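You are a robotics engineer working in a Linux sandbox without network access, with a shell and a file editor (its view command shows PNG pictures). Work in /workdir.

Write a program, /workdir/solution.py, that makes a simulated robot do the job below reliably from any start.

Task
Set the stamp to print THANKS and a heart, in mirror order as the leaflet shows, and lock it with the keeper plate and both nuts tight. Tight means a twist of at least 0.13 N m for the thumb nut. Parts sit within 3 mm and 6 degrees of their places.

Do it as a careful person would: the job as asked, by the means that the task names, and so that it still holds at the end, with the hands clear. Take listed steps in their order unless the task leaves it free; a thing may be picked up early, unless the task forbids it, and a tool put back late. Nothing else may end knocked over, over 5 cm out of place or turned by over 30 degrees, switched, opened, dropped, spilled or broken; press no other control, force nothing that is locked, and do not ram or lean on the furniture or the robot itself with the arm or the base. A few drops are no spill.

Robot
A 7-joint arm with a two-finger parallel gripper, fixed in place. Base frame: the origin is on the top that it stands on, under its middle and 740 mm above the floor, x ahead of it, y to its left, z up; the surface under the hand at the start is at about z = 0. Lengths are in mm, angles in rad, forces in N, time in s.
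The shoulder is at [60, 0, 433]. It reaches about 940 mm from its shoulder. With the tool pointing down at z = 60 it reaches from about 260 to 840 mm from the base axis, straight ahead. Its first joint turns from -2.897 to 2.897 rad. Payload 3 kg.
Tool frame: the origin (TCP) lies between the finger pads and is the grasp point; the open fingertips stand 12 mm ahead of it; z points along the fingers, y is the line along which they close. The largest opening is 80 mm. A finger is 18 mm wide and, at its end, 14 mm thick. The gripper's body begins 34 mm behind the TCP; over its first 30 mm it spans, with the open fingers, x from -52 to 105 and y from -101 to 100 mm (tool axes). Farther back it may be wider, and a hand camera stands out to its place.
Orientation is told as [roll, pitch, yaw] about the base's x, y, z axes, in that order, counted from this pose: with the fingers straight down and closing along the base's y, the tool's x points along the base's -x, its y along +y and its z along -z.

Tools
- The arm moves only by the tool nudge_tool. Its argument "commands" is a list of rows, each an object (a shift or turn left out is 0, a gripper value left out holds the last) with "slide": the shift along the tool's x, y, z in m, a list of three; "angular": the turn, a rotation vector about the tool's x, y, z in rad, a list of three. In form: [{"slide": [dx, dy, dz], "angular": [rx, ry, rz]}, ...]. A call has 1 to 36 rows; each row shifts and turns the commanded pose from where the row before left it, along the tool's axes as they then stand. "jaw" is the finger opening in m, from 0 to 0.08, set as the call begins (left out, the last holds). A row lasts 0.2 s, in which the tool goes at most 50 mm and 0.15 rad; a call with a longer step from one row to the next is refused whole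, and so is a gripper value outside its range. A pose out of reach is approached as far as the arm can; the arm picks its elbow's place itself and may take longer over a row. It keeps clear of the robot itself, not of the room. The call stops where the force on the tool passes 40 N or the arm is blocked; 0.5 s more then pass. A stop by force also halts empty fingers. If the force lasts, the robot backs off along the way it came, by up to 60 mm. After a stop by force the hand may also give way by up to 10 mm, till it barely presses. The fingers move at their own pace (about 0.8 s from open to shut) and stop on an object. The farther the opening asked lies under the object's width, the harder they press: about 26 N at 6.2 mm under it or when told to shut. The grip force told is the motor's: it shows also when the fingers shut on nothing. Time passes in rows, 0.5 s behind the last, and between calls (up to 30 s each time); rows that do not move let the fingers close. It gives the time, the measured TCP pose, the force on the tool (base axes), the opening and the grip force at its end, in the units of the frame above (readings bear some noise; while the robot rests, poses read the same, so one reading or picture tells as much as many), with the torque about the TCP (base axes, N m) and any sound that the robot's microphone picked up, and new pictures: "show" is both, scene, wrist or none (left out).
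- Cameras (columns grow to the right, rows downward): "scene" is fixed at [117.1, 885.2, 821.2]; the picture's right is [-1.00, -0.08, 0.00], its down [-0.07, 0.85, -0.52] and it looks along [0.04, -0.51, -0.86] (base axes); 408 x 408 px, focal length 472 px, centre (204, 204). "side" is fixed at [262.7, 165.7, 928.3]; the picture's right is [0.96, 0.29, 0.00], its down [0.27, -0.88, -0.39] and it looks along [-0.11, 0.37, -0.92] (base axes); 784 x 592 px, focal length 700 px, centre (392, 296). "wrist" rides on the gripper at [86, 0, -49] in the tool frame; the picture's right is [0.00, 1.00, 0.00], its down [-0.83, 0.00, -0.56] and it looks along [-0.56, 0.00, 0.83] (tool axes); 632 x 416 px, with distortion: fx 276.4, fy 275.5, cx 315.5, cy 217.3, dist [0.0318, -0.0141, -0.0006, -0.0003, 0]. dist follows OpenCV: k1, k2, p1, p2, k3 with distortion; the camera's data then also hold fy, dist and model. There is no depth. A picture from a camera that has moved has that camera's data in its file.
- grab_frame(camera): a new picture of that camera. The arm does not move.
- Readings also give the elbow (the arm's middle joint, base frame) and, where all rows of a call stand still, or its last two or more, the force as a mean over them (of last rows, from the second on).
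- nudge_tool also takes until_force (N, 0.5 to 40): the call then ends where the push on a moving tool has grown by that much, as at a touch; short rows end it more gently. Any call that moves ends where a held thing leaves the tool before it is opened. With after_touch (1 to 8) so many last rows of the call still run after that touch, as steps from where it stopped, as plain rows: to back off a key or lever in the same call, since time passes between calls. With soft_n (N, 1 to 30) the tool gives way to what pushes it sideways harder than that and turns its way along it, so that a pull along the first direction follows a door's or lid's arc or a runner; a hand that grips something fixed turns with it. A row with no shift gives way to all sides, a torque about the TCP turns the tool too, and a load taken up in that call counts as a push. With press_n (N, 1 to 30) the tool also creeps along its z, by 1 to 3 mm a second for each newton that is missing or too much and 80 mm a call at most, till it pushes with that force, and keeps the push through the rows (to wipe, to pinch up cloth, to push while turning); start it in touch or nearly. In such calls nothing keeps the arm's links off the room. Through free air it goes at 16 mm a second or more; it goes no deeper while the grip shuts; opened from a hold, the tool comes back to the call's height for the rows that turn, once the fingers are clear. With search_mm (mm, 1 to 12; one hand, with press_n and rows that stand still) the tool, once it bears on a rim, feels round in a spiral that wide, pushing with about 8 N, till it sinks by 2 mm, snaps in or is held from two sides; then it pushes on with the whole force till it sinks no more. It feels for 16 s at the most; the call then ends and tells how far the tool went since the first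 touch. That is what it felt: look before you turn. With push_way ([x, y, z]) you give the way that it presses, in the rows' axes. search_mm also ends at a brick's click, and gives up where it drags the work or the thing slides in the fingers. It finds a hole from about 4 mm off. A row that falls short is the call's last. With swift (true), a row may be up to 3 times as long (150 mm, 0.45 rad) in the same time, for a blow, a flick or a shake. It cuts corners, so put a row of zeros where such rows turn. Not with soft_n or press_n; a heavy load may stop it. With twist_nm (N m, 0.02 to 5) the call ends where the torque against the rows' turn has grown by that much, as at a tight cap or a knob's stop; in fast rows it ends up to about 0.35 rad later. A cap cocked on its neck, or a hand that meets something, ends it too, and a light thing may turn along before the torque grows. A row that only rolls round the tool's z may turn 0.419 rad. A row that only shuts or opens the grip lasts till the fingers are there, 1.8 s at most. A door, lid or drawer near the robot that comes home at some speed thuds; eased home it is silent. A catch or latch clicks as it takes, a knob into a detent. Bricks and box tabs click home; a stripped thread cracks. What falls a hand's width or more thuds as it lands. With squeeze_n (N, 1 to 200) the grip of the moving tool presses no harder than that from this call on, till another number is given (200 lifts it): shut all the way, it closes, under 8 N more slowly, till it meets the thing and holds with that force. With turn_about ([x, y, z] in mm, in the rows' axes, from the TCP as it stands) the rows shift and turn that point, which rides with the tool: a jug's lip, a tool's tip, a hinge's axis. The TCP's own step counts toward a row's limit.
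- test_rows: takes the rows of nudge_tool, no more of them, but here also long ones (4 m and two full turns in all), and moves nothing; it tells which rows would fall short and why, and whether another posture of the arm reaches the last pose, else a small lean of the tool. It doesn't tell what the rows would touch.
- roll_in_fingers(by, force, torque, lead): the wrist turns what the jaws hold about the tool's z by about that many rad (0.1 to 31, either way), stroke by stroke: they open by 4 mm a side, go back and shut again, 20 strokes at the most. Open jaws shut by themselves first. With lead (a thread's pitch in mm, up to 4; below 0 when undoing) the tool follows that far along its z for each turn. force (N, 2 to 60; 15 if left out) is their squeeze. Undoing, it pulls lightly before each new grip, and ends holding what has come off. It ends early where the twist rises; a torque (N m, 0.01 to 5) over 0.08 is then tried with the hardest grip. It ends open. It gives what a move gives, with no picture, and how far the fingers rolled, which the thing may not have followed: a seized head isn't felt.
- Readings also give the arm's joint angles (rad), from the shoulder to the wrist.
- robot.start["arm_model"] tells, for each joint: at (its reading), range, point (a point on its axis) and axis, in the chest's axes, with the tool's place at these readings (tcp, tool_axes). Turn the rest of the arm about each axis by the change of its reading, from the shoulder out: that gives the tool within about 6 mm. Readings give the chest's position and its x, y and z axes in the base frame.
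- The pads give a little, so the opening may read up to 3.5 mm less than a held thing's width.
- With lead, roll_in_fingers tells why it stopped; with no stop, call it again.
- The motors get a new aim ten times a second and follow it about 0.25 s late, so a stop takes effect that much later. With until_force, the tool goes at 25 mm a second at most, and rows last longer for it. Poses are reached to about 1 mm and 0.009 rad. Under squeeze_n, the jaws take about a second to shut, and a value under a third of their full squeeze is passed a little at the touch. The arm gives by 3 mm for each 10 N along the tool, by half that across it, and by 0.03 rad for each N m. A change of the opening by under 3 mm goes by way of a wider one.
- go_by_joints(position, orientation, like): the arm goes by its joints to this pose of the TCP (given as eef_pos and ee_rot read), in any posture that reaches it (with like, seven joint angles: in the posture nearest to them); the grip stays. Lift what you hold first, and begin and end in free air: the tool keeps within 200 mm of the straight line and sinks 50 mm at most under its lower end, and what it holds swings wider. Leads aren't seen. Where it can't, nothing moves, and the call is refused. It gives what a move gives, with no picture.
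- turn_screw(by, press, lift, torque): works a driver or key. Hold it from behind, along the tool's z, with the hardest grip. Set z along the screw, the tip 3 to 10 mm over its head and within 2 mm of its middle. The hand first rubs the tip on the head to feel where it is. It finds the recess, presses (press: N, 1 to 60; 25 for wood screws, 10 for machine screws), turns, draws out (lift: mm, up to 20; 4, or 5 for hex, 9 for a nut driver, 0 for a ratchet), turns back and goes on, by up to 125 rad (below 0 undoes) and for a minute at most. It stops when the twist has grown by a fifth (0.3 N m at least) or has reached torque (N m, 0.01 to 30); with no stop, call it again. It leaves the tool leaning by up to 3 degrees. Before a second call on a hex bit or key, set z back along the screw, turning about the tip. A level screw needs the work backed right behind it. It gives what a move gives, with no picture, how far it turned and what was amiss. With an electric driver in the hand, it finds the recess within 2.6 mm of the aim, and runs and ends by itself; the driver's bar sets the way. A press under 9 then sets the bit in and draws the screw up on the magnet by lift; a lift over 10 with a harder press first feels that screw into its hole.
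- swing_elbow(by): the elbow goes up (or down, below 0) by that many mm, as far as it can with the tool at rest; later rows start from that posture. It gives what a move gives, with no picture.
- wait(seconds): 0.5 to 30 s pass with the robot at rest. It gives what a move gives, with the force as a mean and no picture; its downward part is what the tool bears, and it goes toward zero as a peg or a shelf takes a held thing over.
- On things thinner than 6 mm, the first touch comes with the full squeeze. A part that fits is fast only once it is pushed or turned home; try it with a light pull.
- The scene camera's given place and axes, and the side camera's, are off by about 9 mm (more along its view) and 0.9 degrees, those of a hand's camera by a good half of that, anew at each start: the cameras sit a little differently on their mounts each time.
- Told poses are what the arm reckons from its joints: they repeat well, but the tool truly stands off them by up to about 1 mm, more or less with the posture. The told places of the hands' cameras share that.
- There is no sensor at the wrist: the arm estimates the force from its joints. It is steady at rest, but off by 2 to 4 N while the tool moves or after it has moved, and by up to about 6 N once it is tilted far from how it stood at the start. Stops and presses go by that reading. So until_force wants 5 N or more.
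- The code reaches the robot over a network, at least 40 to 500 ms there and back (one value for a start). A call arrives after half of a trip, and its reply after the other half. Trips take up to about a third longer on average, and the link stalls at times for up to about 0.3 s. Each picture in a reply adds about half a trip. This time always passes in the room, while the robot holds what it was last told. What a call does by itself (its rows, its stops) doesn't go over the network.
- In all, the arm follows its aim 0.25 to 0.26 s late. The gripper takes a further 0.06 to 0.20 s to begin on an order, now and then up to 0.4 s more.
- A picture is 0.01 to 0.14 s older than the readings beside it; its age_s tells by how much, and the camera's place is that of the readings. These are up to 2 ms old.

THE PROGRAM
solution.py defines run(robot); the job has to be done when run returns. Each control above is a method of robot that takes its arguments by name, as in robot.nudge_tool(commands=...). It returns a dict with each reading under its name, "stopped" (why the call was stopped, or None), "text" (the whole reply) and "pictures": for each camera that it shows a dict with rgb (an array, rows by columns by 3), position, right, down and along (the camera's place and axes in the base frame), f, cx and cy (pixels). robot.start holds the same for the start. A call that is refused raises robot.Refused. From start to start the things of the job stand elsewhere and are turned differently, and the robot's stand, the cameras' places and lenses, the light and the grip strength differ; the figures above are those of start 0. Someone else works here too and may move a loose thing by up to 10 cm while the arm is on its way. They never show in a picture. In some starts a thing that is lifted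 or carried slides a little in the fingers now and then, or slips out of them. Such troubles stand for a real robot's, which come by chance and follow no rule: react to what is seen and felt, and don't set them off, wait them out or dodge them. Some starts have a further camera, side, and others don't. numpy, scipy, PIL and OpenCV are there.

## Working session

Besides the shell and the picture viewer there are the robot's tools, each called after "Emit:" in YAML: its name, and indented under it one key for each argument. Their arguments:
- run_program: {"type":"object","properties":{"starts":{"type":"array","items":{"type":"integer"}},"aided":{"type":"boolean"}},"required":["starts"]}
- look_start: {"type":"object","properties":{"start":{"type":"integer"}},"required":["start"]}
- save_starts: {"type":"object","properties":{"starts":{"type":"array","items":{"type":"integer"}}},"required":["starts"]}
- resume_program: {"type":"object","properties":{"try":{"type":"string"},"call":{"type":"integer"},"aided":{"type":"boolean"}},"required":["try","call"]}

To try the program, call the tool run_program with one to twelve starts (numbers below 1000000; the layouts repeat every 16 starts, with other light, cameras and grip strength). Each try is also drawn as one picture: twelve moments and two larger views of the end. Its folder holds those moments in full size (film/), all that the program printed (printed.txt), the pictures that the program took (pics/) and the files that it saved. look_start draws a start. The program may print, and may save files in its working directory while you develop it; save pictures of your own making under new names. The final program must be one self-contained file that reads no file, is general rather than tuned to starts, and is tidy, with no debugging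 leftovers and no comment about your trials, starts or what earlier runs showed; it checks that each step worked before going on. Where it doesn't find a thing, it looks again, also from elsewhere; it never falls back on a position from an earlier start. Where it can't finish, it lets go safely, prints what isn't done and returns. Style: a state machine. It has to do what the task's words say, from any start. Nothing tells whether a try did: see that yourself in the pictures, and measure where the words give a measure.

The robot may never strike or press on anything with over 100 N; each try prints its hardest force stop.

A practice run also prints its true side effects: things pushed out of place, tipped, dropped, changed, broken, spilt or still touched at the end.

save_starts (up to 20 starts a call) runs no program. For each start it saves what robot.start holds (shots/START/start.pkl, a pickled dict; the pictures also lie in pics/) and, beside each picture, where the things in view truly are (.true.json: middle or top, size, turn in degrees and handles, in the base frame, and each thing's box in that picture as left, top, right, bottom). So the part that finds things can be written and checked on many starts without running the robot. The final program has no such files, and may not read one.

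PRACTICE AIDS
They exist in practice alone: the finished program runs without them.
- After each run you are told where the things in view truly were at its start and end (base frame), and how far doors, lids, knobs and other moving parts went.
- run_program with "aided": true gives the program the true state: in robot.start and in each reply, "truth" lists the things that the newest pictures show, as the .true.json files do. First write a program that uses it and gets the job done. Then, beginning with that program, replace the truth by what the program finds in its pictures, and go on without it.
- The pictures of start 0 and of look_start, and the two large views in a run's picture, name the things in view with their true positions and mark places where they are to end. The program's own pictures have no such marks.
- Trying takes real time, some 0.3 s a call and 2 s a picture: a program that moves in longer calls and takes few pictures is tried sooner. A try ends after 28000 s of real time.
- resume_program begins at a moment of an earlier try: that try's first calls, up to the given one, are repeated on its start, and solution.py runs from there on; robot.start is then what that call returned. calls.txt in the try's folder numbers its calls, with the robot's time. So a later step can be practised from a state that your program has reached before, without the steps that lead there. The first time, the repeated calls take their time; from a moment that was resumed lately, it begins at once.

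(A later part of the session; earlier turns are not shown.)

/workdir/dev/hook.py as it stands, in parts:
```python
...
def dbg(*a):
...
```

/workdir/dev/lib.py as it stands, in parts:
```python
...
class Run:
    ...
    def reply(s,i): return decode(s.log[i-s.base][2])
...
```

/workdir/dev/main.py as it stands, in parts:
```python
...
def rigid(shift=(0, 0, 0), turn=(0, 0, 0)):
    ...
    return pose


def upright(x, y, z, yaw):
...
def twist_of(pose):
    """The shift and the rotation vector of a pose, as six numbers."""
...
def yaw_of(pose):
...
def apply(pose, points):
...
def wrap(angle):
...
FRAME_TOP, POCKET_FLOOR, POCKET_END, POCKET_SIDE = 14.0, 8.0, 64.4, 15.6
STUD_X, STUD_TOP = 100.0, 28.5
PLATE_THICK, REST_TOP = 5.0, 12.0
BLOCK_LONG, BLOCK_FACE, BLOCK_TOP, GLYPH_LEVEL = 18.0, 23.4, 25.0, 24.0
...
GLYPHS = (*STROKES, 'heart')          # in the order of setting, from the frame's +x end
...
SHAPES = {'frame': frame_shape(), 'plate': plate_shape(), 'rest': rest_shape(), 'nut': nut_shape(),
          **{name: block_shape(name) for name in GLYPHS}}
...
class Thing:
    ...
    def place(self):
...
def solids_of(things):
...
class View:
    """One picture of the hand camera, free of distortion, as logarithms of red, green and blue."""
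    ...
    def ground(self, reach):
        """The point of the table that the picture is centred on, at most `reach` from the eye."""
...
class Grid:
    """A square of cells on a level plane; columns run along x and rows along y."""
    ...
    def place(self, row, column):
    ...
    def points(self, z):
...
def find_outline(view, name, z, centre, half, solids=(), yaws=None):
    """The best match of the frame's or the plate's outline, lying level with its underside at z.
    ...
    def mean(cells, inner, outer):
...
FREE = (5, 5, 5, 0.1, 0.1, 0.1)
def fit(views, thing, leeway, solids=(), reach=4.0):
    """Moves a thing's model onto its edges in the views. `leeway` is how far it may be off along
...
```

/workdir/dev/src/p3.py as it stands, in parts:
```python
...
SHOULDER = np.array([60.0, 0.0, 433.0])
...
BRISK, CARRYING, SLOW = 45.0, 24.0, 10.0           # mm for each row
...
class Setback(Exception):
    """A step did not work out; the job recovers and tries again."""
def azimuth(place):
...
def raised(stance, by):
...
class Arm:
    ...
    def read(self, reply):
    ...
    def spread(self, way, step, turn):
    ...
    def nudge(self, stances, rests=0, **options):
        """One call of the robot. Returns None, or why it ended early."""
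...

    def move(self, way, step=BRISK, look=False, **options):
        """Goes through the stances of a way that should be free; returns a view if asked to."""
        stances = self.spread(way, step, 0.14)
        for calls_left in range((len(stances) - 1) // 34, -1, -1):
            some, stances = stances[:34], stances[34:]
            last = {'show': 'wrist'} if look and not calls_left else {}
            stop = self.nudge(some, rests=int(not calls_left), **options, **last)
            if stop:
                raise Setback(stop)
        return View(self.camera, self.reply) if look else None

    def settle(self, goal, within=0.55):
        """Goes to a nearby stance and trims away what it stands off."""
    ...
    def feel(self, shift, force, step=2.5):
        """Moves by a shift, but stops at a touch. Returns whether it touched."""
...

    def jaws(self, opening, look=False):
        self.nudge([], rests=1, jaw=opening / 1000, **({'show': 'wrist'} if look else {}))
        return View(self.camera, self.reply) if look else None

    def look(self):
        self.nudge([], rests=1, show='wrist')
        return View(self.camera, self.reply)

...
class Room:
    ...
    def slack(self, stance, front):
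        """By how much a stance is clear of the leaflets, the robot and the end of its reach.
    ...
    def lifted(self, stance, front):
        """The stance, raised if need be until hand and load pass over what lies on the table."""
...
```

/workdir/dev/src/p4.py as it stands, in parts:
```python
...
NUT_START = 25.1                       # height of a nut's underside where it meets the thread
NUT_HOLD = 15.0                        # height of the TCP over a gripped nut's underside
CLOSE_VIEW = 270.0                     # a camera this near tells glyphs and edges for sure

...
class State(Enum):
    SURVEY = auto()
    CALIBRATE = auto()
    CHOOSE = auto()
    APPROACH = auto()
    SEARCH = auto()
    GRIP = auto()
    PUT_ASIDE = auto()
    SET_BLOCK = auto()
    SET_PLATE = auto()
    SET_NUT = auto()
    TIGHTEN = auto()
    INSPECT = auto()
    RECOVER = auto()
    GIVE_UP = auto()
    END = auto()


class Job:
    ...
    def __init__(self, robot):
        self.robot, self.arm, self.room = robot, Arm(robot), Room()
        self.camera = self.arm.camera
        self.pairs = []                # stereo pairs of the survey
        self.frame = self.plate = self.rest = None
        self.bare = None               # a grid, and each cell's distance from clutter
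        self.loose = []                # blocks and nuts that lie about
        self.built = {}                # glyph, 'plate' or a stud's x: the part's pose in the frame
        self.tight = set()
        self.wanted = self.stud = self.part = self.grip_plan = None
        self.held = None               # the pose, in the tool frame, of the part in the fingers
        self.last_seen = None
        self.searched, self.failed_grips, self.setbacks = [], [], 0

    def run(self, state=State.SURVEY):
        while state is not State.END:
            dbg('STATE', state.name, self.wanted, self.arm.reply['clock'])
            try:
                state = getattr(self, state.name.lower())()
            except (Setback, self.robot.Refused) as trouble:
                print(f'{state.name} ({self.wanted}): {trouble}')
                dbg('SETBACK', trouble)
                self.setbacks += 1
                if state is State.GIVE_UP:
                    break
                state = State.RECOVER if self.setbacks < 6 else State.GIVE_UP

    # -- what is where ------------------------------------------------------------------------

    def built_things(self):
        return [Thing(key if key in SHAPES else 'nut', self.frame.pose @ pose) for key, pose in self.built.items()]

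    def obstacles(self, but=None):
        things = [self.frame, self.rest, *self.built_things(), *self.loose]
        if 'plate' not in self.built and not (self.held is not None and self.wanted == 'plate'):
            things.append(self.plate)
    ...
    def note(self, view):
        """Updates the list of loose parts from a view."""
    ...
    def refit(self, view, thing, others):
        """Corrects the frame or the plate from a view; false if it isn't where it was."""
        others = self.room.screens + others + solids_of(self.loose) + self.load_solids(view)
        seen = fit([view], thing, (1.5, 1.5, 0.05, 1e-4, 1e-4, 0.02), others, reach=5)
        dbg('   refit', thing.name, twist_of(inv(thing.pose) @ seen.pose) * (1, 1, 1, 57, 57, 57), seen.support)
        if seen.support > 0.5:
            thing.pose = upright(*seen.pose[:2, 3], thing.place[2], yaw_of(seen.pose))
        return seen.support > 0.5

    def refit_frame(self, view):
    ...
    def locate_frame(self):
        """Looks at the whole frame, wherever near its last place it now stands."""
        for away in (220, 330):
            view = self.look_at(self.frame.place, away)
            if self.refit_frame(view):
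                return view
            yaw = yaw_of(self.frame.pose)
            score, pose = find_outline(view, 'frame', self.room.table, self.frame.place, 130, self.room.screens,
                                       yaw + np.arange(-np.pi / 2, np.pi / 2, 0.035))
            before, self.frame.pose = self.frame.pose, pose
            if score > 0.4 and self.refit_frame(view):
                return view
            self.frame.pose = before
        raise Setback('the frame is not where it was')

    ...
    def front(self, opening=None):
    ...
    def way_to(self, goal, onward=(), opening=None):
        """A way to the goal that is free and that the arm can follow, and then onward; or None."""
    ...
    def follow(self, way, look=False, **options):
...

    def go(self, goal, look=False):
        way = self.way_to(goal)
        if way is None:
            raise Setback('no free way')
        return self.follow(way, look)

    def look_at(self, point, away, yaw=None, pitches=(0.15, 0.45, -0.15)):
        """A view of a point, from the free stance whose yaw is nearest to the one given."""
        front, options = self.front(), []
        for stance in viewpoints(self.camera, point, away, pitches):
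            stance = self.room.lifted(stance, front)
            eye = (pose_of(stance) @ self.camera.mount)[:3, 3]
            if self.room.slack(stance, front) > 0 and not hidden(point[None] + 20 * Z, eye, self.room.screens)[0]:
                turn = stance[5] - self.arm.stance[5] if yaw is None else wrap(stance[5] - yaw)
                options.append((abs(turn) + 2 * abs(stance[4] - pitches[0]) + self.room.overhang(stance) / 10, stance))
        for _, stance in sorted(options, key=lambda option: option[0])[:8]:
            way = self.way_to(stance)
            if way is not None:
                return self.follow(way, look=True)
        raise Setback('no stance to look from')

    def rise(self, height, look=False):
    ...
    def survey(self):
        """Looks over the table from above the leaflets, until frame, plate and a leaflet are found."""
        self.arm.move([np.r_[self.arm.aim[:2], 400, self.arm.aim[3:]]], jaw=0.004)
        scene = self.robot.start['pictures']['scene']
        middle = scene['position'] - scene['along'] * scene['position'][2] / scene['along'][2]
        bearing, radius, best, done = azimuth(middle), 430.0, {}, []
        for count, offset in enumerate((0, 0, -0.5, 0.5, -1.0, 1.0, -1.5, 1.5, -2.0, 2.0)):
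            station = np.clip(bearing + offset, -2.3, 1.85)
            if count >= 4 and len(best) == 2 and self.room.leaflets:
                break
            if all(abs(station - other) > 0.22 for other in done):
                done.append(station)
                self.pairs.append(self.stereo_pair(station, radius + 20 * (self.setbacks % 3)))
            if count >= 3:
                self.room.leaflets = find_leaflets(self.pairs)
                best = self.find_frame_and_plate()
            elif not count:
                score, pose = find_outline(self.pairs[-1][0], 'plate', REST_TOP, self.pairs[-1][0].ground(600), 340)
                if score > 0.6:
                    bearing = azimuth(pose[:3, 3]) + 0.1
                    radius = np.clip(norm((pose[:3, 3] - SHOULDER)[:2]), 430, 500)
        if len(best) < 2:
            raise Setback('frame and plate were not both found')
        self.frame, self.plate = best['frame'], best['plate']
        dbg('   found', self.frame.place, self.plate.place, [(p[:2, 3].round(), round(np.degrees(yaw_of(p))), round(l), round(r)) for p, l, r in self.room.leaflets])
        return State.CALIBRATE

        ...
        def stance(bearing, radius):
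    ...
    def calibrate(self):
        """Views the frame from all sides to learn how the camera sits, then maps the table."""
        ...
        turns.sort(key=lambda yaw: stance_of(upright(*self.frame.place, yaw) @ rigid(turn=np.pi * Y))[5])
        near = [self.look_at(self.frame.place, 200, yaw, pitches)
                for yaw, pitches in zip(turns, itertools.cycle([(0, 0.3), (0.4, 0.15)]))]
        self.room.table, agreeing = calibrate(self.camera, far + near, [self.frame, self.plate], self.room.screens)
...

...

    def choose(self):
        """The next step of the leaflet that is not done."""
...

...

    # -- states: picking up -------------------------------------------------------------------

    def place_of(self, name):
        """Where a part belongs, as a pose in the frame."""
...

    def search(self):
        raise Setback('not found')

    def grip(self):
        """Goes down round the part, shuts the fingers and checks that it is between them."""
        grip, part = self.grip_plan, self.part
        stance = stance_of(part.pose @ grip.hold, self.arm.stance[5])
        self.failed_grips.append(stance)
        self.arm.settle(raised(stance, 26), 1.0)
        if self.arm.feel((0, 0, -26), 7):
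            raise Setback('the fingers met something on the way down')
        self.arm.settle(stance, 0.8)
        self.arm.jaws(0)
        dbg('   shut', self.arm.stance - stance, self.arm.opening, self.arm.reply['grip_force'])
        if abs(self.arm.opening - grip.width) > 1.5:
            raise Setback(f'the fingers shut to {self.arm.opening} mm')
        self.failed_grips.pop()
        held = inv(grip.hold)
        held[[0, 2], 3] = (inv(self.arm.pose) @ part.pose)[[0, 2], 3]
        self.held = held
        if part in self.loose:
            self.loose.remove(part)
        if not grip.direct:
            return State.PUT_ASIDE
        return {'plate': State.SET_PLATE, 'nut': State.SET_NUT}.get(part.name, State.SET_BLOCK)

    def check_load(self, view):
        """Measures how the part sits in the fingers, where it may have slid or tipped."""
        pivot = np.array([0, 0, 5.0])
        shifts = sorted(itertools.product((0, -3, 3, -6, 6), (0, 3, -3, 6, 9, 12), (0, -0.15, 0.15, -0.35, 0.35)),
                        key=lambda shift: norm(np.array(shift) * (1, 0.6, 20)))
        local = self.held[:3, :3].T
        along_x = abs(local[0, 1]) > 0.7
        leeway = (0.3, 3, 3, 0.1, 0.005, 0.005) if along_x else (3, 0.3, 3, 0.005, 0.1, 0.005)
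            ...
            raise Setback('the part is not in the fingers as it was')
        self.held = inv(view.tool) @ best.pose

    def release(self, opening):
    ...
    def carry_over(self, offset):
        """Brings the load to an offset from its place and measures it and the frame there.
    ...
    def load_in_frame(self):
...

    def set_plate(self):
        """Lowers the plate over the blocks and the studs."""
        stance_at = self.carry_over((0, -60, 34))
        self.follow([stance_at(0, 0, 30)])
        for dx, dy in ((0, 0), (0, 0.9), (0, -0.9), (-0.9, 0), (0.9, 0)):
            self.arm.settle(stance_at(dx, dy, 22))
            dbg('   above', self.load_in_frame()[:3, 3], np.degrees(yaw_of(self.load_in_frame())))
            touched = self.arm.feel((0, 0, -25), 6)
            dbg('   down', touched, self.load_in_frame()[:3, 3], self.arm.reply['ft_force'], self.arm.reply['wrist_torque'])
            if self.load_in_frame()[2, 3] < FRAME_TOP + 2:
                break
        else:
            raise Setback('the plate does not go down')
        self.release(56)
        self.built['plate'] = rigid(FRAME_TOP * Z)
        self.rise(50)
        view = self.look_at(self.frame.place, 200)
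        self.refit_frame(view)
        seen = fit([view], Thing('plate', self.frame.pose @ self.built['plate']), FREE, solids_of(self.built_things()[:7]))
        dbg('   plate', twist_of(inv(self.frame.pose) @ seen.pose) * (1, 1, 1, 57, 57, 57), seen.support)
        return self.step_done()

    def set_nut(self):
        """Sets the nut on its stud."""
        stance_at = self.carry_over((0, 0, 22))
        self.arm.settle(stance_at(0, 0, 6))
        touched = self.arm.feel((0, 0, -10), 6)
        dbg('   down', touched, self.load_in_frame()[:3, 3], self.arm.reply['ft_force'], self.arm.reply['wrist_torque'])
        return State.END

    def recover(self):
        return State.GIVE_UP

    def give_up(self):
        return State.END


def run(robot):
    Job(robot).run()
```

```bash
cd /workdir; d=runs/014*; cat $d/dbg.txt | cut -c1-360
```

```text
[275] 0.1 493.9 1.92 -0.01 33.8 [([507.0, 244.0, 14.0], 4.0), ([606.0, 252.0, 24.0], -138.0)] 0.31 2 the twist at the wrist rose to the torque asked for
[278] 0.14 507.2 1.87 0.11 31.9 [([507.0, 244.0, 14.0], 4.0), ([606.0, 252.0, 24.0], -141.0)] 0.04 2 the twist at the wrist rose to the torque asked for
[281] 0.18 520.2 1.8 0.01 31.9 [([507.0, 244.0, 14.0], 4.0), ([606.0, 252.0, 24.0], -144.0)] 0.04 2 the twist at the wrist rose to the torque asked for
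[284] 0.22 532.8 -1.2 0.1 31.5 [([507.0, 244.0, 14.0], 4.0), ([606.0, 252.0, 24.0], -144.0)] 3.0 2 None
[287] 0.26 557.5 -1.07 0.07 33.1 [([507.0, 244.0, 14.0], 4.0), ([606.0, 252.0, 24.0], -145.0)] 3.0 3 None
[290] 0.3 582.5 -0.94 0.02 33.4 [([507.0, 244.0, 14.0], 4.0), ([606.0, 251.0, 24.0], -146.0)] 3.0 3 None
[293] 0.4 607.5 -0.8 0.08 33.8 [([506.0, 244.0, 14.0], 4.0), ([606.0, 250.0, 24.0], -146.0)] 3.0 3 None
[298] ('fast', 0.2) 618.0 0.6 0.13 20.9 [([506.0, 244.0, 14.0], 4.0), ([606.0, 250.0, 24.0], -151.0)] None None None
[300] open 619.8 0.59 0.04 33.1 [([506.0, 244.0, 14.0], 4.0), ([606.0, 250.0, 24.0], -151.0)] None None None
[304] ('fast', 0.41) 626.2 0.59 0.15 21.3 [([506.0, 244.0, 14.0], 4.0), ([606.0, 251.0, 24.0], -151.0)] None None None
[306] open 628.0 0.59 0.0 33.1 [([506.0, 244.0, 14.0], 4.0), ([606.0, 251.0, 24.0], -151.0)] None None None
[307]    refit frame [-0.38 -0.88 -0.   -0.    0.   -0.84] 0.95
```

```bash
cd /workdir; python3 - <<'EOF'
p='/workdir/dev/src/p4.py'; s=open(p).read()
def rep(a,b,new):
    global s
    i=s.index(a); j=s.index(b,i); s=s[:i]+new+s[j:]
s=s.replace("""NUT_HOLD = 15.0                        # height of the TCP over a gripped nut's underside
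""","""NUT_SEAT = FRAME_TOP + PLATE_THICK
NUT_HOLD = 15.0                        # height of the TCP over a gripped nut's underside
NUT_OPENING = 29.0
THREAD_PITCH = 1.0
TIGHT = 0.135                          # N m
LIGHT_GRIP, TWIST_GRIP, FULL_GRIP = 10, 25, 200    # N
PATIENCE = 70                          # states that one step of the leaflet may take
""")
s=s.replace("    TIGHTEN = auto()\n","    RUN_DOWN = auto()\n    TIGHTEN = auto()\n")
s=s.replace("self.searched, self.failed_grips, self.setbacks = [], [], 0\n","self.searched, self.failed_grips, self.effort = [], [], 0\n")
rep("    def run(self, state","    # -- what is where",'''    def run(self, state=State.SURVEY):
        while state is not State.END:
            dbg('STATE', state.name, self.wanted, self.arm.reply['clock'])
            self.effort += 1
            try:
                following = getattr(self, state.name.lower())()
            except (Setback, self.robot.Refused) as trouble:
                print(f'{state.name} ({self.wanted}): {trouble}')
                dbg('SETBACK', trouble)
                self.effort += 4
                following = State.END if state is State.GIVE_UP else State.RECOVER
            state = State.GIVE_UP if self.effort > PATIENCE and following is not State.END else following

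''')
s=s.replace("radius + 20 * (self.setbacks % 3)","radius + 4 * (self.effort % 11)")
rep("    def choose(self):","    # -- states: picking up",'''    def steps_left(self):
        return [key for key in (*GLYPHS, 'plate') if key not in self.built] \\
            + [stud for stud in (STUD_X, -STUD_X) if stud not in self.tight]

    def choose(self):
        """Takes up the next step of the leaflet that is not done."""
        if not self.steps_left():
            return State.INSPECT
        step = self.steps_left()[0]
        self.wanted, self.stud = (step, None) if step in SHAPES else ('nut', step)
        return State.RUN_DOWN if step in self.built else State.APPROACH

    def step_done(self):
        self.searched, self.failed_grips, self.effort, self.last_seen = [], [], 0, None
        return State.CHOOSE

''')
rep("    def search(self):","    def grip(self):",'''    def search(self):
        """Takes one more look for the wanted part: where it was, at doubtful blocks, then all over."""
        spots = [] if self.last_seen is None else [(self.last_seen, 250), (self.last_seen, 190)]
        doubtful = [thing for thing in self.loose if not thing.measured and self.wanted in thing.scores]
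        spots += [(thing.place, 200) for thing in sorted(doubtful, key=lambda t: -t.scores[self.wanted])]
        grid, room = self.bare
        lattice = [point for point in Grid(self.frame.place, 540, 180).points(0)
                   if grid.read(room, point + Grid((0, 0), 60, 30).points(0)).max() > 20
                   and 230 < norm((point - SHOULDER)[:2]) < 900]
        spots += [(point, 250) for point in sorted(lattice, key=lambda p: norm(p - self.frame.place))]
        for point, away in spots:
            if any(norm(point - old) < 30 and away == old_away for old, old_away in self.searched):
                continue
            self.searched.append((point, away))
            view = self.look_at(point, away, self.arm.stance[5] + 1.5 * (away < 200))
            if view is not None:
                self.note(view)
                if self.wanted == 'plate' and not self.find_plate(view):
                    return State.SEARCH
                return State.APPROACH
        return State.GIVE_UP

    def find_plate(self, view):
        for level in (REST_TOP, 0, BLOCK_TOP):
            score, pose = find_outline(view, 'plate', self.room.table + level, view.ground(500), 200, self.room.screens)
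            seen = fit([view], Thing('plate', pose), (5, 5, 10, 0.1, 0.1, 0.1), self.room.screens, reach=9)
            dbg('   plate?', score, twist_of(seen.pose), seen.support)
            if score > 0.4 and seen.support > 0.6:
                self.plate.pose = seen.pose
                return True
        return False

''')
s=s.replace("""                return self.follow(way, look=True)
        raise Setback('no stance to look from')
""","""                return self.follow(way, look=True)
        return None
""")
s=s.replace('''"""A view of a point, from the free stance whose yaw is nearest to the one given."""''','''"""A view of a point, from the free stance whose yaw is nearest to the one given; or None."""''')
s=s.replace("""            view = self.look_at(self.frame.place, away)
            if self.refit_frame(view):""","""            view = self.look_at(self.frame.place, away) or self.arm.look()
            if self.refit_frame(view):""")
s=s.replace("near = [self.look_at(self.frame.place, 200, yaw, pitches)\n","near = [self.look_at(self.frame.place, 200, yaw, pitches) or self.arm.look()\n")
s=s.replace("""        self.held = inv(view.tool) @ best.pose
""","""        sight = (view.eye - best.pose[:3, 3]) / norm(view.eye - best.pose[:3, 3])
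        nearer = (best.pose - view.tool @ self.held)[:3, 3] @ sight
        self.held = inv(view.tool) @ rigid(-nearer * sight * (abs(nearer) < 1.5)) @ best.pose
""")
s=s.replace("        self.arm.jaws(0)\n","        self.arm.jaws(0, squeeze_n=FULL_GRIP)\n")
rep("    def set_plate(self):","def run(robot):",'''    def set_plate(self):
        """Lowers the plate over the blocks and the studs."""
        stance_at = self.carry_over((0, -60, 34))
        self.follow([stance_at(0, 0, 30)])
        for dx, dy in ((0, 0), (0, 0.9), (0, -0.9), (-0.9, 0), (0.9, 0)):
            self.arm.settle(stance_at(dx, dy, 22))
            dbg('   above', self.load_in_frame()[:3, 3], np.degrees(yaw_of(self.load_in_frame())))
            touched = self.arm.feel((0, 0, -25), 6)
            dbg('   down', touched, self.load_in_frame()[:3, 3], self.arm.reply['ft_force'], self.arm.reply['wrist_torque'])
            if self.load_in_frame()[2, 3] < FRAME_TOP + 2:
                break
        else:
            raise Setback('the plate does not go down')
        self.release(56)
        self.built['plate'] = rigid(FRAME_TOP * Z)
        self.rise(50)
        view = self.locate_frame()
        seen = fit([view], Thing('plate', self.frame.pose @ self.built['plate']), FREE, solids_of(self.built_things()[:7]))
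        dbg('   plate', twist_of(inv(self.frame.pose) @ seen.pose) * (1, 1, 1, 57, 57, 57), seen.support)
        return self.step_done()

    def set_nut(self):
        """Sets the nut on the tip of its stud."""
        stance_at = self.carry_over((0, 0, 22))
        for dx, dy in ((0, 0), (0, 0.9), (0, -0.9), (-0.9, 0), (0.9, 0)):
            self.arm.settle(stance_at(dx, dy, 6.5))
            touched = self.arm.feel((0, 0, -10), 6)
            dbg('   down', touched, self.load_in_frame()[:3, 3], self.arm.reply['ft_force'], self.arm.reply['wrist_torque'])
            if self.load_in_frame()[2, 3] < NUT_START + 1.7:
                break
        else:
            raise Setback('the nut does not go onto the stud')
        self.release(NUT_OPENING)
        self.built[self.stud] = self.place_of('nut')
        return State.RUN_DOWN

    def at_nut(self, yaw, lower=0.0):
        height = max(self.built[self.stud][2, 3] - lower, NUT_SEAT)
        return np.r_[apply(self.frame.pose, (self.stud, 0, height + NUT_HOLD)), 0, 0, yaw]

    def swing(self):
        """The lowest and the highest yaw between which the hand turns freely round the nut."""
        yaws = azimuth(self.at_nut(0)) + np.arange(-1.4, 2.85, 0.1)
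        free = np.array([self.room.slack(self.at_nut(yaw), self.front()) > 0 for yaw in yaws])
        runs = np.split(np.arange(len(yaws)), np.nonzero(np.diff(free))[0] + 1)
        widest = max(runs, key=lambda run: free[run].sum())
        if free[widest].sum() < 13:
            raise Setback('no room to turn the nut')
        return yaws[widest[0]], yaws[widest[-1]]

    def open_round_nut(self, yaw):
        """Brings the open fingers round the nut on its stud, and measures how far down it is."""
        goal = self.at_nut(yaw)
        if norm(self.arm.stance[:3] - goal[:3]) > 14:
            self.refit_frame(self.go(raised(goal, 30), look=True, jaw=NUT_OPENING / 1000))
            self.arm.settle(raised(self.at_nut(yaw), 14))
            if self.arm.feel((0, 0, -14), 7):
                raise Setback('the fingers met something on the way down')
        self.arm.settle(self.at_nut(self.arm.aim[5]), 1.2)
        view = self.arm.move([np.r_[self.arm.aim[:5], yaw]], look=True, turn=0.4)
        if not self.refit_frame(view):
            self.locate_frame()
            return self.open_round_nut(yaw)
        nut = Thing('nut', self.frame.pose @ self.built[self.stud])
        seen = fit([view], nut, (0.3, 0.3, 3, 0.01, 0.01, 0.01), reach=5)
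        dbg('   nut', apply(inv(self.frame.pose), seen.pose[:3, 3]), seen.support)
        if seen.support < 0.6:
            self.last_seen = nut.place
            del self.built[self.stud]
            raise Setback('the nut is not on the stud')
        self.built[self.stud] = rigid((self.stud, 0, seen.pose[2, 3] - self.frame.place[2]))
        self.arm.settle(self.at_nut(yaw))

    def run_down(self):
        """Spins the nut down its stud by one stroke, in a grip that slips once it is seated."""
        low, high = self.swing()
        self.open_round_nut(high)
        travel = THREAD_PITCH * (high - low) / (2 * np.pi)
        self.arm.jaws(0, squeeze_n=LIGHT_GRIP)
        self.arm.move([self.arm.aim + self.at_nut(low, travel + 0.3) - self.at_nut(high)], turn=0.3)
        self.arm.jaws(NUT_OPENING)
        self.effort -= travel < 0.4
        seated = self.built[self.stud][2, 3] - travel < NUT_SEAT - 0.15
        return State.TIGHTEN if seated else State.RUN_DOWN

    def tighten(self):
        """Twists the nut until the fingers slip, then has the wrist measure what twist it bears."""
        low, high = self.swing()
        start = min(max(azimuth(self.at_nut(0)) + 1.2, low + 1.2), high)
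        self.open_round_nut(start)
        before = yaw_of(self.frame.pose)
        self.arm.jaws(0, squeeze_n=TWIST_GRIP)
        for _ in range(3):
            view = self.arm.move([self.arm.aim - (0, 0, 0, 0, 0, 0.4)], look=True, turn=0.1)
            if not self.refit_frame(view) or abs(wrap(yaw_of(self.frame.pose) - before)) > 0.05:
                break
        self.arm.jaws(NUT_OPENING, squeeze_n=FULL_GRIP)
        self.open_round_nut(start)
        verdict = self.arm.roll(by=1.1, torque=TIGHT, lead=THREAD_PITCH)
        dbg('   roll', verdict, self.arm.reply['fingers rolled'], self.arm.stance[5] - start)
        if 'torque asked for' not in (verdict or ''):
            self.effort += 8
            return State.RUN_DOWN
        self.tight.add(self.stud)
        self.rise(50)
        return self.step_done()

    def inspect(self):
        """Looks the finished stamp over, and takes the hand away."""
        view = self.locate_frame()
        things = self.built_things()
        for thing in things:
            seen = fit([view], thing, (1.5, 1.5, 1.5, 0.02, 0.02, 0.03), solids_of(t for t in things if t is not thing))
            dbg('   final', thing.name, twist_of(inv(self.frame.pose) @ seen.pose) * (1, 1, 1, 57, 57, 57), seen.support)
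        print('The stamp is set and locked.')
        return State.END

    def recover(self):
        """Frees the hand after a setback."""
        if self.frame is None or self.bare is None:
            return State.SURVEY
        self.arm.jaws(0 if self.held is not None else min(self.arm.opening + 8, 80))
        if self.held is not None:
            self.last_seen = np.r_[(self.arm.pose @ self.held)[:2, 3], 0]
            if self.arm.opening > self.grip_plan.width - 4:
                self.follow([self.room.lifted(self.arm.aim, self.front())])
                self.check_load(self.arm.look())
                return State.SET_PLATE if self.part is self.plate else State.PUT_ASIDE
            dbg('   DROPPED', self.arm.pose @ self.held[:, 3])
            self.held, self.searched = None, []
        self.follow([self.room.lifted(raised(self.arm.aim, 20), self.front())])
        return State.SEARCH if self.wanted == 'plate' and 'plate' not in self.built else State.CHOOSE

    def give_up(self):
        """Sets down what the hand holds, takes it away and says what is not done."""
        names = {STUD_X: 'the first nut', -STUD_X: 'the second nut'}
        print('Not done:', ', '.join(names.get(step, step) for step in self.steps_left()) or 'the last check')
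        if self.held is not None:
            self.arm.feel((0, 0, self.room.table - self.arm.stance[2]), 5)
        self.arm.jaws(min(self.arm.opening + 10, 80))
        self.rise(60)
        return State.END


''')
s=s.replace("""    def go(self, goal, look=False):
        way = self.way_to(goal)
        if way is None:
            raise Setback('no free way')
        return self.follow(way, look)""","""    def go(self, goal, look=False, **options):
        way = self.way_to(goal)
        if way is None:
            raise Setback('no free way')
        return self.follow(way, look, **options)""")
open(p,'w').write(s)
p='/workdir/dev/src/p3.py'; s=open(p).read()
s=s.replace("def move(self, way, step=BRISK, look=False, **options):","def move(self, way, step=BRISK, look=False, turn=0.14, **options):").replace("stances = self.spread(way, step, 0.14)","stances = self.spread(way, step, turn)")
rep("    def jaws(self","    def look(self","""    def jaws(self, opening, **options):
        self.nudge([], rests=1, jaw=opening / 1000, **options)

    def roll(self, **options):
        \"\"\"Has the wrist turn what is between the fingers. Returns None, or why it ended early.\"\"\"
        self.read(self.robot.roll_in_fingers(**options))
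        self.aim = self.stance
        return self.reply['stopped']

""")
open(p,'w').write(s)
EOF
dev/mk.sh resume 009 168
```

```text
resume /workdir/runs/009_start13 168 APPROACH
1723 solution.py
```

Emit:
resume_program:
  try: "009_start13"
  call: 168

```text
start 13: the program ran to its end; ended at 976 s after 363 calls; force stops 0; side effects: none; picture: runs/015_start13/film.png
truly, at the start (base frame, mm): stamp frame middle [506.0, 245.0, 14.0], turned 5.0 degrees; letter t block middle [355.0, 368.0, 13.0], turned 129.0 degrees; letter h block middle [700.0, 309.0, 13.0], turned -146.0 degrees; letter a block middle [444.0, 75.0, 13.0], turned 31.0 degrees; letter n block middle [791.0, 169.0, 13.0], turned 40.0 degrees; letter k block middle [518.0, 344.0, 13.0], turned -123.0 degrees; letter s block middle [614.0, 361.0, 13.0], turned 98.0 degrees; heart block middle [347.0, 289.0, 13.0], turned 78.0 degrees; keeper plate middle [490.0, 154.0, 15.0], turned 0.0 degrees; thumb nut middle [340.0, 240.0, 6.0], turned -133.0 degrees; thumb nut middle [681.0, 158.0, 6.0], turned -42.0 degrees; plate rest middle [490.0, 154.0, 6.0], turned 0.0 degrees
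truly, at the end (base frame, mm): stamp frame middle [503.0, 243.0, 14.0], turned 4.0 degrees; letter t block middle [558.0, 247.0, 21.0], turned 4.0 degrees; letter h block middle [540.0, 245.0, 21.0], turned 4.0 degrees; letter a block middle [522.0, 244.0, 21.0], turned 4.0 degrees; letter n block middle [504.0, 243.0, 21.0], turned -176.0 degrees; letter k block middle [486.0, 241.0, 21.0], turned 4.0 degrees; letter s block middle [467.0, 240.0, 21.0], turned 4.0 degrees; heart block middle [449.0, 239.0, 21.0], turned 4.0 degrees; keeper plate middle [502.0, 243.0, 16.0], turned 4.0 degrees; thumb nut middle [603.0, 250.0, 24.0], turned -152.0 degrees; thumb nut middle [403.0, 236.0, 24.0], turned -67.0 degrees; plate rest middle [490.0, 155.0, 6.0], turned 0.0 degrees; low diamond tile middle [140.0, 249.0, 7.0], turned -7.0 degrees; leaflet middle [436.0, 521.0, 133.0], turned 2.0 degrees; tall diamond tile middle [140.0, 169.0, 11.0], turned 2.0 degrees; tall diamond tile middle [140.0, 329.0, 11.0], turned 5.0 degrees
Not done: the second nut
```

```bash
cd /workdir; d=runs/015*; grep -v "RUN_DOWN\|refit" $d/dbg.txt | cut -c1-160; grep refit $d/dbg.txt | awk '{print $NF}' | tr '\n' ' '
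```

```text
[168] STATE APPROACH nut 292.1
[169]    grip [339.86 239.22  15.04   0.    -0.    -0.  ] True 38 0.0 3
[170]    measure nut 1.0 [339.64 239.89   0.04] -0.0 [0.95]
[170] STATE GRIP nut 294.7
[175]    shut [-0.34 -0.59 -0.04  0.    0.    0.01] 21.3 24.3
[175] STATE SET_NUT nut 302.8
[177]    load [ 0.18  0.14  0.31 -0.03  0.63 -0.  ] 0.92 21.3
[182]    down True [100.29  -0.45  25.09] [1.6, -2.9, 1.9] [0.41, 0.15, -0.04]
[185]    nut [99.98 -0.07 24.97] 0.96
[194]    nut [99.97 -0.06 24.33] 0.98
[202]    nut [99.97 -0.02 23.95] 1.0
[209]    nut [99.98 -0.07 23.2 ] 0.98
[219]    nut [99.98 -0.04 22.5 ] 1.0
[228]    nut [99.96 -0.04 21.9 ] 0.96
[237]    nut [99.92  0.01 21.51] 0.98
[245]    nut [99.89 -0.03 20.98] 0.94
[256]    nut [99.95 -0.03 20.3 ] 0.96
[267]    nut [99.99 -0.01 19.25] 0.98
[273] STATE TIGHTEN nut 469.7
[277]    nut [100.28   0.12  19.01] 0.96
[290]    nut [100.21   0.11  19.11] 0.98
[295]    roll the twist at the wrist rose to the torque asked for 0.02 -0.02
[296] STATE CHOOSE nut 512.0
[296] STATE APPROACH nut 512.0
[297]    grip [680.14 158.32  15.04   0.     0.     1.57] True 38 0.0 3
[298]    measure nut 1.0 [680.52 158.18   0.04] 0.0 [0.97]
[298] STATE GRIP nut 514.3
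[302]    shut [-0.52  0.02  0.16 -0.    0.   -0.  ] 20.9 24.1
[302] STATE SET_NUT nut 521.3
[304]    load [-0.15  0.31  0.19 -0.95 -0.02  0.  ] 0.9 20.9
[308]    down True [-100.36   -0.27   25.18] [-0.1, -1.3, 3.6] [0.25, 0.01, 0.17]
[311]    nut [-100.12   -0.03   25.26] 1.0
[318]    nut [-100.16    0.02   24.53] 0.98
[325]    nut [-100.17    0.05   23.89] 1.0
[334]    nut [-100.15   -0.02   23.34] 0.98
[344]    nut [-100.11   -0.05   22.58] 0.98
[353]    nut [-100.14    0.02   22.2 ] 1.0
[362]    nut [-100.17    0.04   21.37] 1.0
[373]    nut [-100.15    0.03   20.86] 1.0
[383]    nut [-100.14   -0.01   20.29] 0.98
[394]    nut [-100.15   -0.03   19.71] 0.98
[404]    nut [-100.16    0.04   19.37] 0.98
[410] STATE TIGHTEN nut 706.8
[414]    nut [-100.23    0.04   19.1 ] 0.88
[426]    nut [-100.2     0.07   19.16] 0.98
[431]    roll None 1.1 -1.08
[433]    nut [-100.11   -0.02   19.12] 0.98
[438] STATE TIGHTEN nut 761.6
[441]    nut [-100.25    0.04   19.09] 0.96
[449]    nut [-100.22    0.04   19.13] 0.9
[452]    roll None 1.1 -1.1
[454]    nut [-100.15    0.04   19.16] 0.98
[458] STATE TIGHTEN nut 807.8
[460]    nut [-100.24    0.04   19.05] 0.92
[468]    nut [-100.23    0.05   19.04] 0.96
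[470]    roll None 1.1 -1.13
[472]    nut [-100.15   -0.     19.08] 1.0
[477] STATE TIGHTEN nut 851.1
[479]    nut [-100.2     0.04   19.16] 0.92
[487]    nut [-100.25    0.07   19.05] 1.0
[489]    roll None 1.1 -1.13
[491]    nut [-100.08    0.01   18.74] 0.98
[495] STATE TIGHTEN nut 895.8
[497]    nut [-100.25    0.03   19.01] 0.92
[506]    nut [-100.24    0.07   18.96] 0.94
[509]    roll None 1.1 -1.14
[511]    nut [-100.1    -0.02   19.02] 1.0
[515] STATE TIGHTEN nut 941.5
[517]    nut [-100.18    0.04   19.19] 0.96
[527]    nut [-100.26    0.05   19.  ] 0.94
[529]    roll None 1.1 -1.15
[529] STATE GIVE_UP nut 973.5
1.0 0.88 0.91 0.66 0.88 0.84 0.88 0.78 0.75 0.81 0.74 0.78 0.69 0.66 0.94 0.76 0.73 1.0 1.0 1.0 1.0 1.0 1.0 1.0 1.0 1.0 1.0 1.0 0.82 0.78 0.54 0.79 0.85 1.0 0.88 0.87 0.57 0.81 0.86 1.0 0.84 0.71 0.6 0.9 0.8 1.0 0.84 0.67 0.6 0.74 0.9 1.0 0.86 0.73 0.57 0.83 0.9 1.0 0.88 0.77 0.57 0.86 0.87 
```

```bash
cd /workdir; cat > dev/x6.py <<'EOF'
def experiment(job):
    arm = job.arm; job.held = None
    def rep(tag):
        r = job.robot.grab_frame(camera='wrist')
        t = [(x['centre'], x['yaw']) for x in r.get('truth', []) if x['name'] in ('thumb nut', 'stamp frame') and x['centre'][0] < 520]
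        dbg(tag, arm.reply['clock'], arm.reply['ee_rot'][2], arm.reply['wrist_torque'][2], arm.opening, t, arm.reply.get('fingers rolled'), arm.reply.get('strokes'), arm.reply['stopped'])
    rep('start')
    az = azimuth(job.at_nut(0))
    for dy, force, T in ((1.2, 60, 0.135), (1.5, 60, 0.135), (0.9, 60, 0.135), (0.2, 60, 0.135), (1.2, 60, 0.16), (1.5, 60, 0.19), (1.5, 15, 0.135), (0.9, 15, 0.135)):
        arm.move([job.at_nut(az + dy)], turn=0.4); arm.settle(job.at_nut(az + dy))
        arm.roll(by=1.1, force=force, torque=T, lead=1.0); rep((dy, force, T))
    arm.move([job.at_nut(az + 1.2)], turn=0.4); arm.settle(job.at_nut(az + 1.2))
    arm.jaws(0, squeeze_n=25); out = []
    for k in range(16):
        arm.nudge([arm.aim - (0, 0, 0, 0, 0, 0.1)]); out.append((arm.reply['wrist_torque'][2], arm.opening))
    dbg(out); rep('end')
EOF
dev/mk.sh resume 015 430 dev/x6.py
```

```text
resume /workdir/runs/015_start13 430 TIGHTEN
1740 solution.py
```

Emit:
resume_program:
  try: "015_start13"
  call: 430
  aided: true

```text
start 13: the program ran to its end; ended at 881 s after 53 calls; force stops 0; side effects: ts nut1 is still touched; picture: runs/016_start13/film.png
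truly, at the start (base frame, mm): stamp frame middle [506.0, 245.0, 14.0], turned 5.0 degrees; letter t block middle [355.0, 368.0, 13.0], turned 129.0 degrees; letter h block middle [700.0, 309.0, 13.0], turned -146.0 degrees; letter a block middle [444.0, 75.0, 13.0], turned 31.0 degrees; letter n block middle [791.0, 169.0, 13.0], turned 40.0 degrees; letter k block middle [518.0, 344.0, 13.0], turned -123.0 degrees; letter s block middle [614.0, 361.0, 13.0], turned 98.0 degrees; heart block middle [347.0, 289.0, 13.0], turned 78.0 degrees; keeper plate middle [490.0, 154.0, 15.0], turned 0.0 degrees; thumb nut middle [340.0, 240.0, 6.0], turned -133.0 degrees; thumb nut middle [681.0, 158.0, 6.0], turned -42.0 degrees; plate rest middle [490.0, 154.0, 6.0], turned 0.0 degrees
truly, at the end (base frame, mm): stamp frame middle [505.0, 243.0, 14.0], turned 5.0 degrees; letter t block middle [560.0, 248.0, 21.0], turned 5.0 degrees; letter h block middle [542.0, 246.0, 21.0], turned 5.0 degrees; letter a block middle [524.0, 245.0, 21.0], turned 5.0 degrees; letter s block middle [470.0, 240.0, 21.0], turned 5.0 degrees; heart block middle [452.0, 239.0, 21.0], turned 5.0 degrees; keeper plate middle [505.0, 244.0, 16.0], turned 4.0 degrees; thumb nut middle [605.0, 251.0, 24.0], turned -151.0 degrees; thumb nut middle [406.0, 235.0, 24.0], turned -64.0 degrees; plate rest middle [490.0, 155.0, 6.0], turned 0.0 degrees; tall diamond tile middle [140.0, 169.0, 11.0], turned 2.0 degrees; leaflet middle [436.0, 521.0, 133.0], turned 2.0 degrees
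```

```bash
cd /workdir; d=runs/016*; cat $d/dbg.txt | cut -c1-300
```

```text
[431] start 733.6 1.8 0.07 28.9 [([506.0, 244.0, 14.0], 5.0), ([406.0, 236.0, 24.0], -63.0)] None None None
[435] (1.2, 60, 0.135) 748.5 1.74 0.15 32.7 [([506.0, 244.0, 14.0], 5.0), ([406.0, 236.0, 24.0], -58.0)] 0.04 2 the twist at the wrist rose to the torque asked for
[439] (1.5, 60, 0.135) 764.1 1.71 0.04 33.8 [([505.0, 243.0, 14.0], 5.0), ([406.0, 235.0, 24.0], -60.0)] 0.4 2 the twist at the wrist rose to the torque asked for
[443] (0.9, 60, 0.135) 782.2 0.86 0.02 32.7 [([505.0, 243.0, 14.0], 5.0), ([406.0, 235.0, 24.0], -63.0)] 0.89 2 the twist at the wrist rose to the torque asked for
[447] (0.2, 60, 0.135) 796.8 0.81 0.08 31.9 [([505.0, 243.0, 14.0], 5.0), ([406.0, 235.0, 24.0], -63.0)] 0.0 2 the twist at the wrist rose to the torque asked for
[451] (1.2, 60, 0.16) 812.4 1.64 0.01 32.7 [([505.0, 243.0, 14.0], 5.0), ([406.0, 235.0, 24.0], -63.0)] 0.04 2 the twist at the wrist rose to the torque asked for
[455] (1.5, 60, 0.19) 828.9 1.63 0.07 33.8 [([505.0, 243.0, 14.0], 5.0), ([406.0, 235.0, 24.0], -63.0)] 0.38 2 the twist at the wrist rose to the torque asked for
[459] (1.5, 15, 0.135) 844.7 1.62 0.08 33.8 [([505.0, 243.0, 14.0], 5.0), ([406.0, 235.0, 24.0], -63.0)] 0.37 2 the twist at the wrist rose to the torque asked for
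[463] (0.9, 15, 0.135) 861.7 1.12 0.1 33.1 [([505.0, 243.0, 14.0], 5.0), ([406.0, 235.0, 24.0], -63.0)] 1.1 2 None
[482] [(-0.08, 19.8), (0.18, 19.8), (0.35, 20.1), (0.07, 20.9), (0.2, 20.9), (0.06, 21.3), (0.04, 20.9), (-0.08, 20.5), (-0.16, 19.8), (0.26, 19.8), (0.29, 20.5), (0.2, 20.9), (0.21, 21.3), (0.12, 21.3), (0.1, 20.9), (-0.06, 20.5)]
[483] end 880.2 0.2 -0.06 20.5 [([505.0, 243.0, 14.0], 5.0), ([406.0, 235.0, 24.0], -64.0)] None None None
```

```bash
cd /workdir; python3 - <<'EOF'
p='/workdir/dev/src/p4.py'; s=open(p).read()
def rep(a,b,new):
    global s
    i=s.index(a); j=s.index(b,i); s=s[:i]+new+s[j:]
s=s.replace("TIGHT = 0.135                          # N m","TIGHT = 0.13                           # N m")
s=s.replace("        self.tight = set()\n","        self.twists = {}               # for each tight nut, the twist measured on it\n        self.bites = []                # twists measured on the nut in hand\n")
s=s.replace("if stud not in self.tight]","if stud not in self.twists]")
s=s.replace("        self.searched, self.failed_grips, self.effort, self.last_seen = [], [], 0, None\n","        self.searched, self.failed_grips, self.bites, self.effort, self.last_seen = [], [], [], 0, None\n")
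s=s.replace("""        if seen.support > 0.5:
            thing.pose = upright(*seen.pose[:2, 3], thing.place[2], yaw_of(seen.pose))
        return seen.support > 0.5
""","""        if seen.support > 0.42:
            thing.pose = upright(*seen.pose[:2, 3], thing.place[2], yaw_of(seen.pose))
        return seen.support > 0.42
""")
rep("    def tighten(self):","    def inspect(self):",'''    def twist_on(self, look=False):
        """Turns the hand a little clockwise and returns the twist that it then bears."""
        self.arm.nudge([self.arm.aim - (0, 0, 0, 0, 0, 0.1)], show='wrist' if look else 'none')
        return self.arm.reply['wrist_torque'][2]

    def tighten(self):
        """Twists the nut until the fingers slip round it. Each time its knurl bites, it wedges them
        apart; the twist is greatest there, so there it is measured and there the fingers let go."""
        low, high = self.swing()
        self.open_round_nut(high)
        idle = np.mean([self.twist_on() for _ in range(6)])
        self.open_round_nut(high)
        self.arm.jaws(0, squeeze_n=TWIST_GRIP)
        frame_yaw, widths, biting = yaw_of(self.frame.pose), [self.arm.opening], False
        for count in range(int((high - low) / 0.1)):
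            twist = self.twist_on(look=count % 4 == 3) - idle
            if count % 4 == 3:
                self.refit_frame(View(self.camera, self.arm.reply))
            widths.append(self.arm.opening)
            biting = widths[-1] > widths[-2] + 0.2 and widths[-2] < min(widths[-5:]) + 0.2 and count > 1
            self.bites += [twist] * biting
            enough = len(self.bites) >= 3 and np.mean(self.bites) > TIGHT + 0.03
            if abs(wrap(yaw_of(self.frame.pose) - frame_yaw)) > 0.06 \\
                    or (biting and (enough or self.arm.aim[5] < low + 0.95)):
                break
        self.arm.jaws(NUT_OPENING)
        dbg('   twist', idle, np.array(self.bites), np.array(widths), self.arm.reply['grip_force'])
        self.effort += 4
        if not biting or len(self.bites) < 3:
            return State.TIGHTEN if self.bites else State.RUN_DOWN
        if np.mean(self.bites) < TIGHT and len(self.bites) < 12:
            return State.TIGHTEN
        self.twists[self.stud] = np.mean(self.bites)
        self.rise(50)
        return self.step_done()

''')
open(p,'w').write(s)
p='/workdir/dev/src/p3.py'; s=open(p).read()
rep("    def roll(self","    def look(self","")
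open(p,'w').write(s)
EOF
cat > dev/x7.py <<'EOF'
def experiment(job):
    def rep(tag):
        r = job.robot.grab_frame(camera='wrist')
        dbg(tag, [(x['centre'], x['yaw']) for x in r.get('truth', []) if x['name'] in ('thumb nut', 'stamp frame') and x['centre'][0] < 520])
    global TWIST_GRIP
    job.twists = {STUD_X: 0.2}
    for g in (15, 15, 25):
        TWIST_GRIP = g
        rep('before'); dbg(job.tighten()); rep('after')
EOF
dev/mk.sh resume 015 410 dev/x7.py
```

```text
resume /workdir/runs/015_start13 410 TIGHTEN
1742 solution.py
```

Emit:
resume_program:
  try: "015_start13"
  call: 410
  aided: true

```text
start 13: the program ran to its end; ended at 889 s after 167 calls; force stops 0; side effects: none; picture: runs/017_start13/film.png
truly, at the start (base frame, mm): stamp frame middle [506.0, 245.0, 14.0], turned 5.0 degrees; letter t block middle [355.0, 368.0, 13.0], turned 129.0 degrees; letter h block middle [700.0, 309.0, 13.0], turned -146.0 degrees; letter a block middle [444.0, 75.0, 13.0], turned 31.0 degrees; letter n block middle [791.0, 169.0, 13.0], turned 40.0 degrees; letter k block middle [518.0, 344.0, 13.0], turned -123.0 degrees; letter s block middle [614.0, 361.0, 13.0], turned 98.0 degrees; heart block middle [347.0, 289.0, 13.0], turned 78.0 degrees; keeper plate middle [490.0, 154.0, 15.0], turned 0.0 degrees; thumb nut middle [340.0, 240.0, 6.0], turned -133.0 degrees; thumb nut middle [681.0, 158.0, 6.0], turned -42.0 degrees; plate rest middle [490.0, 154.0, 6.0], turned 0.0 degrees
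truly, at the end (base frame, mm): stamp frame middle [506.0, 244.0, 14.0], turned 5.0 degrees; letter t block middle [560.0, 248.0, 21.0], turned 5.0 degrees; letter h block middle [543.0, 247.0, 21.0], turned 5.0 degrees; letter a block middle [525.0, 245.0, 21.0], turned 5.0 degrees; letter n block middle [507.0, 243.0, 21.0], turned -175.0 degrees; letter k block middle [489.0, 242.0, 21.0], turned 5.0 degrees; letter s block middle [470.0, 241.0, 21.0], turned 4.0 degrees; heart block middle [452.0, 239.0, 21.0], turned 5.0 degrees; keeper plate middle [505.0, 244.0, 16.0], turned 4.0 degrees; thumb nut middle [605.0, 251.0, 24.0], turned -151.0 degrees; thumb nut middle [406.0, 236.0, 24.0], turned -64.0 degrees; plate rest middle [490.0, 155.0, 6.0], turned 0.0 degrees; leaflet middle [436.0, 521.0, 133.0], turned 2.0 degrees; tall diamond tile middle [140.0, 169.0, 11.0], turned 2.0 degrees
```

```bash
cd /workdir; d=runs/017*; grep -v refit $d/dbg.txt | cut -c1-300
```

```text
[411] before [([506.0, 244.0, 14.0], 5.0), ([406.0, 236.0, 24.0], -55.0)]
[416]    nut [-100.16    0.06   19.11] 0.98
[430]    nut [-100.19    0.06   19.3 ] 0.96
[468]    twist 0.05 [0.13 0.2  0.04 0.14] [20.1 20.1 20.5 20.9 21.3 21.3 21.3 20.9 20.1 20.1 20.5 20.9 21.3 21.3 21.3 20.5 20.1 20.1 20.5 21.3 21.3 21.3 21.3 20.5 20.1 20.1 20.5 21.3 21.3 21.3 21.3 20.5 19.8 20.1] 0.1
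[468] State.TIGHTEN
[469] after [([506.0, 244.0, 14.0], 5.0), ([406.0, 236.0, 24.0], -58.0)]
[470] before [([506.0, 244.0, 14.0], 5.0), ([406.0, 236.0, 24.0], -58.0)]
[473]    nut [-100.03   -0.05   18.95] 1.0
[486]    nut [-99.99  -0.06  18.91] 1.0
[525]    twist 0.01 [0.13 0.2  0.04 0.14 0.11 0.17 0.3  0.11] [20.1 20.1 20.5 20.9 21.3 21.3 21.3 20.9 20.1 20.1 20.5 20.9 21.3 21.3 21.3 20.9 20.1 20.1 20.5 20.9 21.3 21.3 21.3 20.9 20.1 20.1 20.5 20.9 21.3 21.3 21.3 20.9 20.1 20.1 20.5] 0.0
[526] State.CHOOSE
[527] after [([506.0, 244.0, 14.0], 5.0), ([406.0, 236.0, 24.0], -59.0)]
[528] before [([506.0, 244.0, 14.0], 5.0), ([406.0, 236.0, 24.0], -59.0)]
[538]    nut [-100.12   -0.01   19.11] 0.96
[551]    nut [-100.14    0.     19.39] 0.98
[575]    twist 0.01 [0.15 0.27 0.29] [20.1 19.8 19.8 20.1 20.5 20.9 21.3 20.9 20.5 20.1 19.8 20.1 20.5 20.9 21.3 20.9 20.5 20.1 19.8 20.1] 0.2
[576] State.CHOOSE
[577] after [([506.0, 244.0, 14.0], 5.0), ([406.0, 236.0, 24.0], -64.0)]
```

```bash
cd /workdir; dev/mk.sh; cat > dev/sum.sh <<'EOF'
#!/bin/bash
# summary of a batch of runs
for d in $(ls -d /workdir/runs/$1* | sort -V); do echo "== $(basename $d) $(grep STATE $d/dbg.txt | tail -1)"; grep "SETBACK\|DROPPED\|Error\|STATE SEARCH" $d/dbg.txt | cut -c1-${3:-110} | head -${2:-6}; done
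EOF
chmod +x dev/sum.sh
```

```text
1732 solution.py
```

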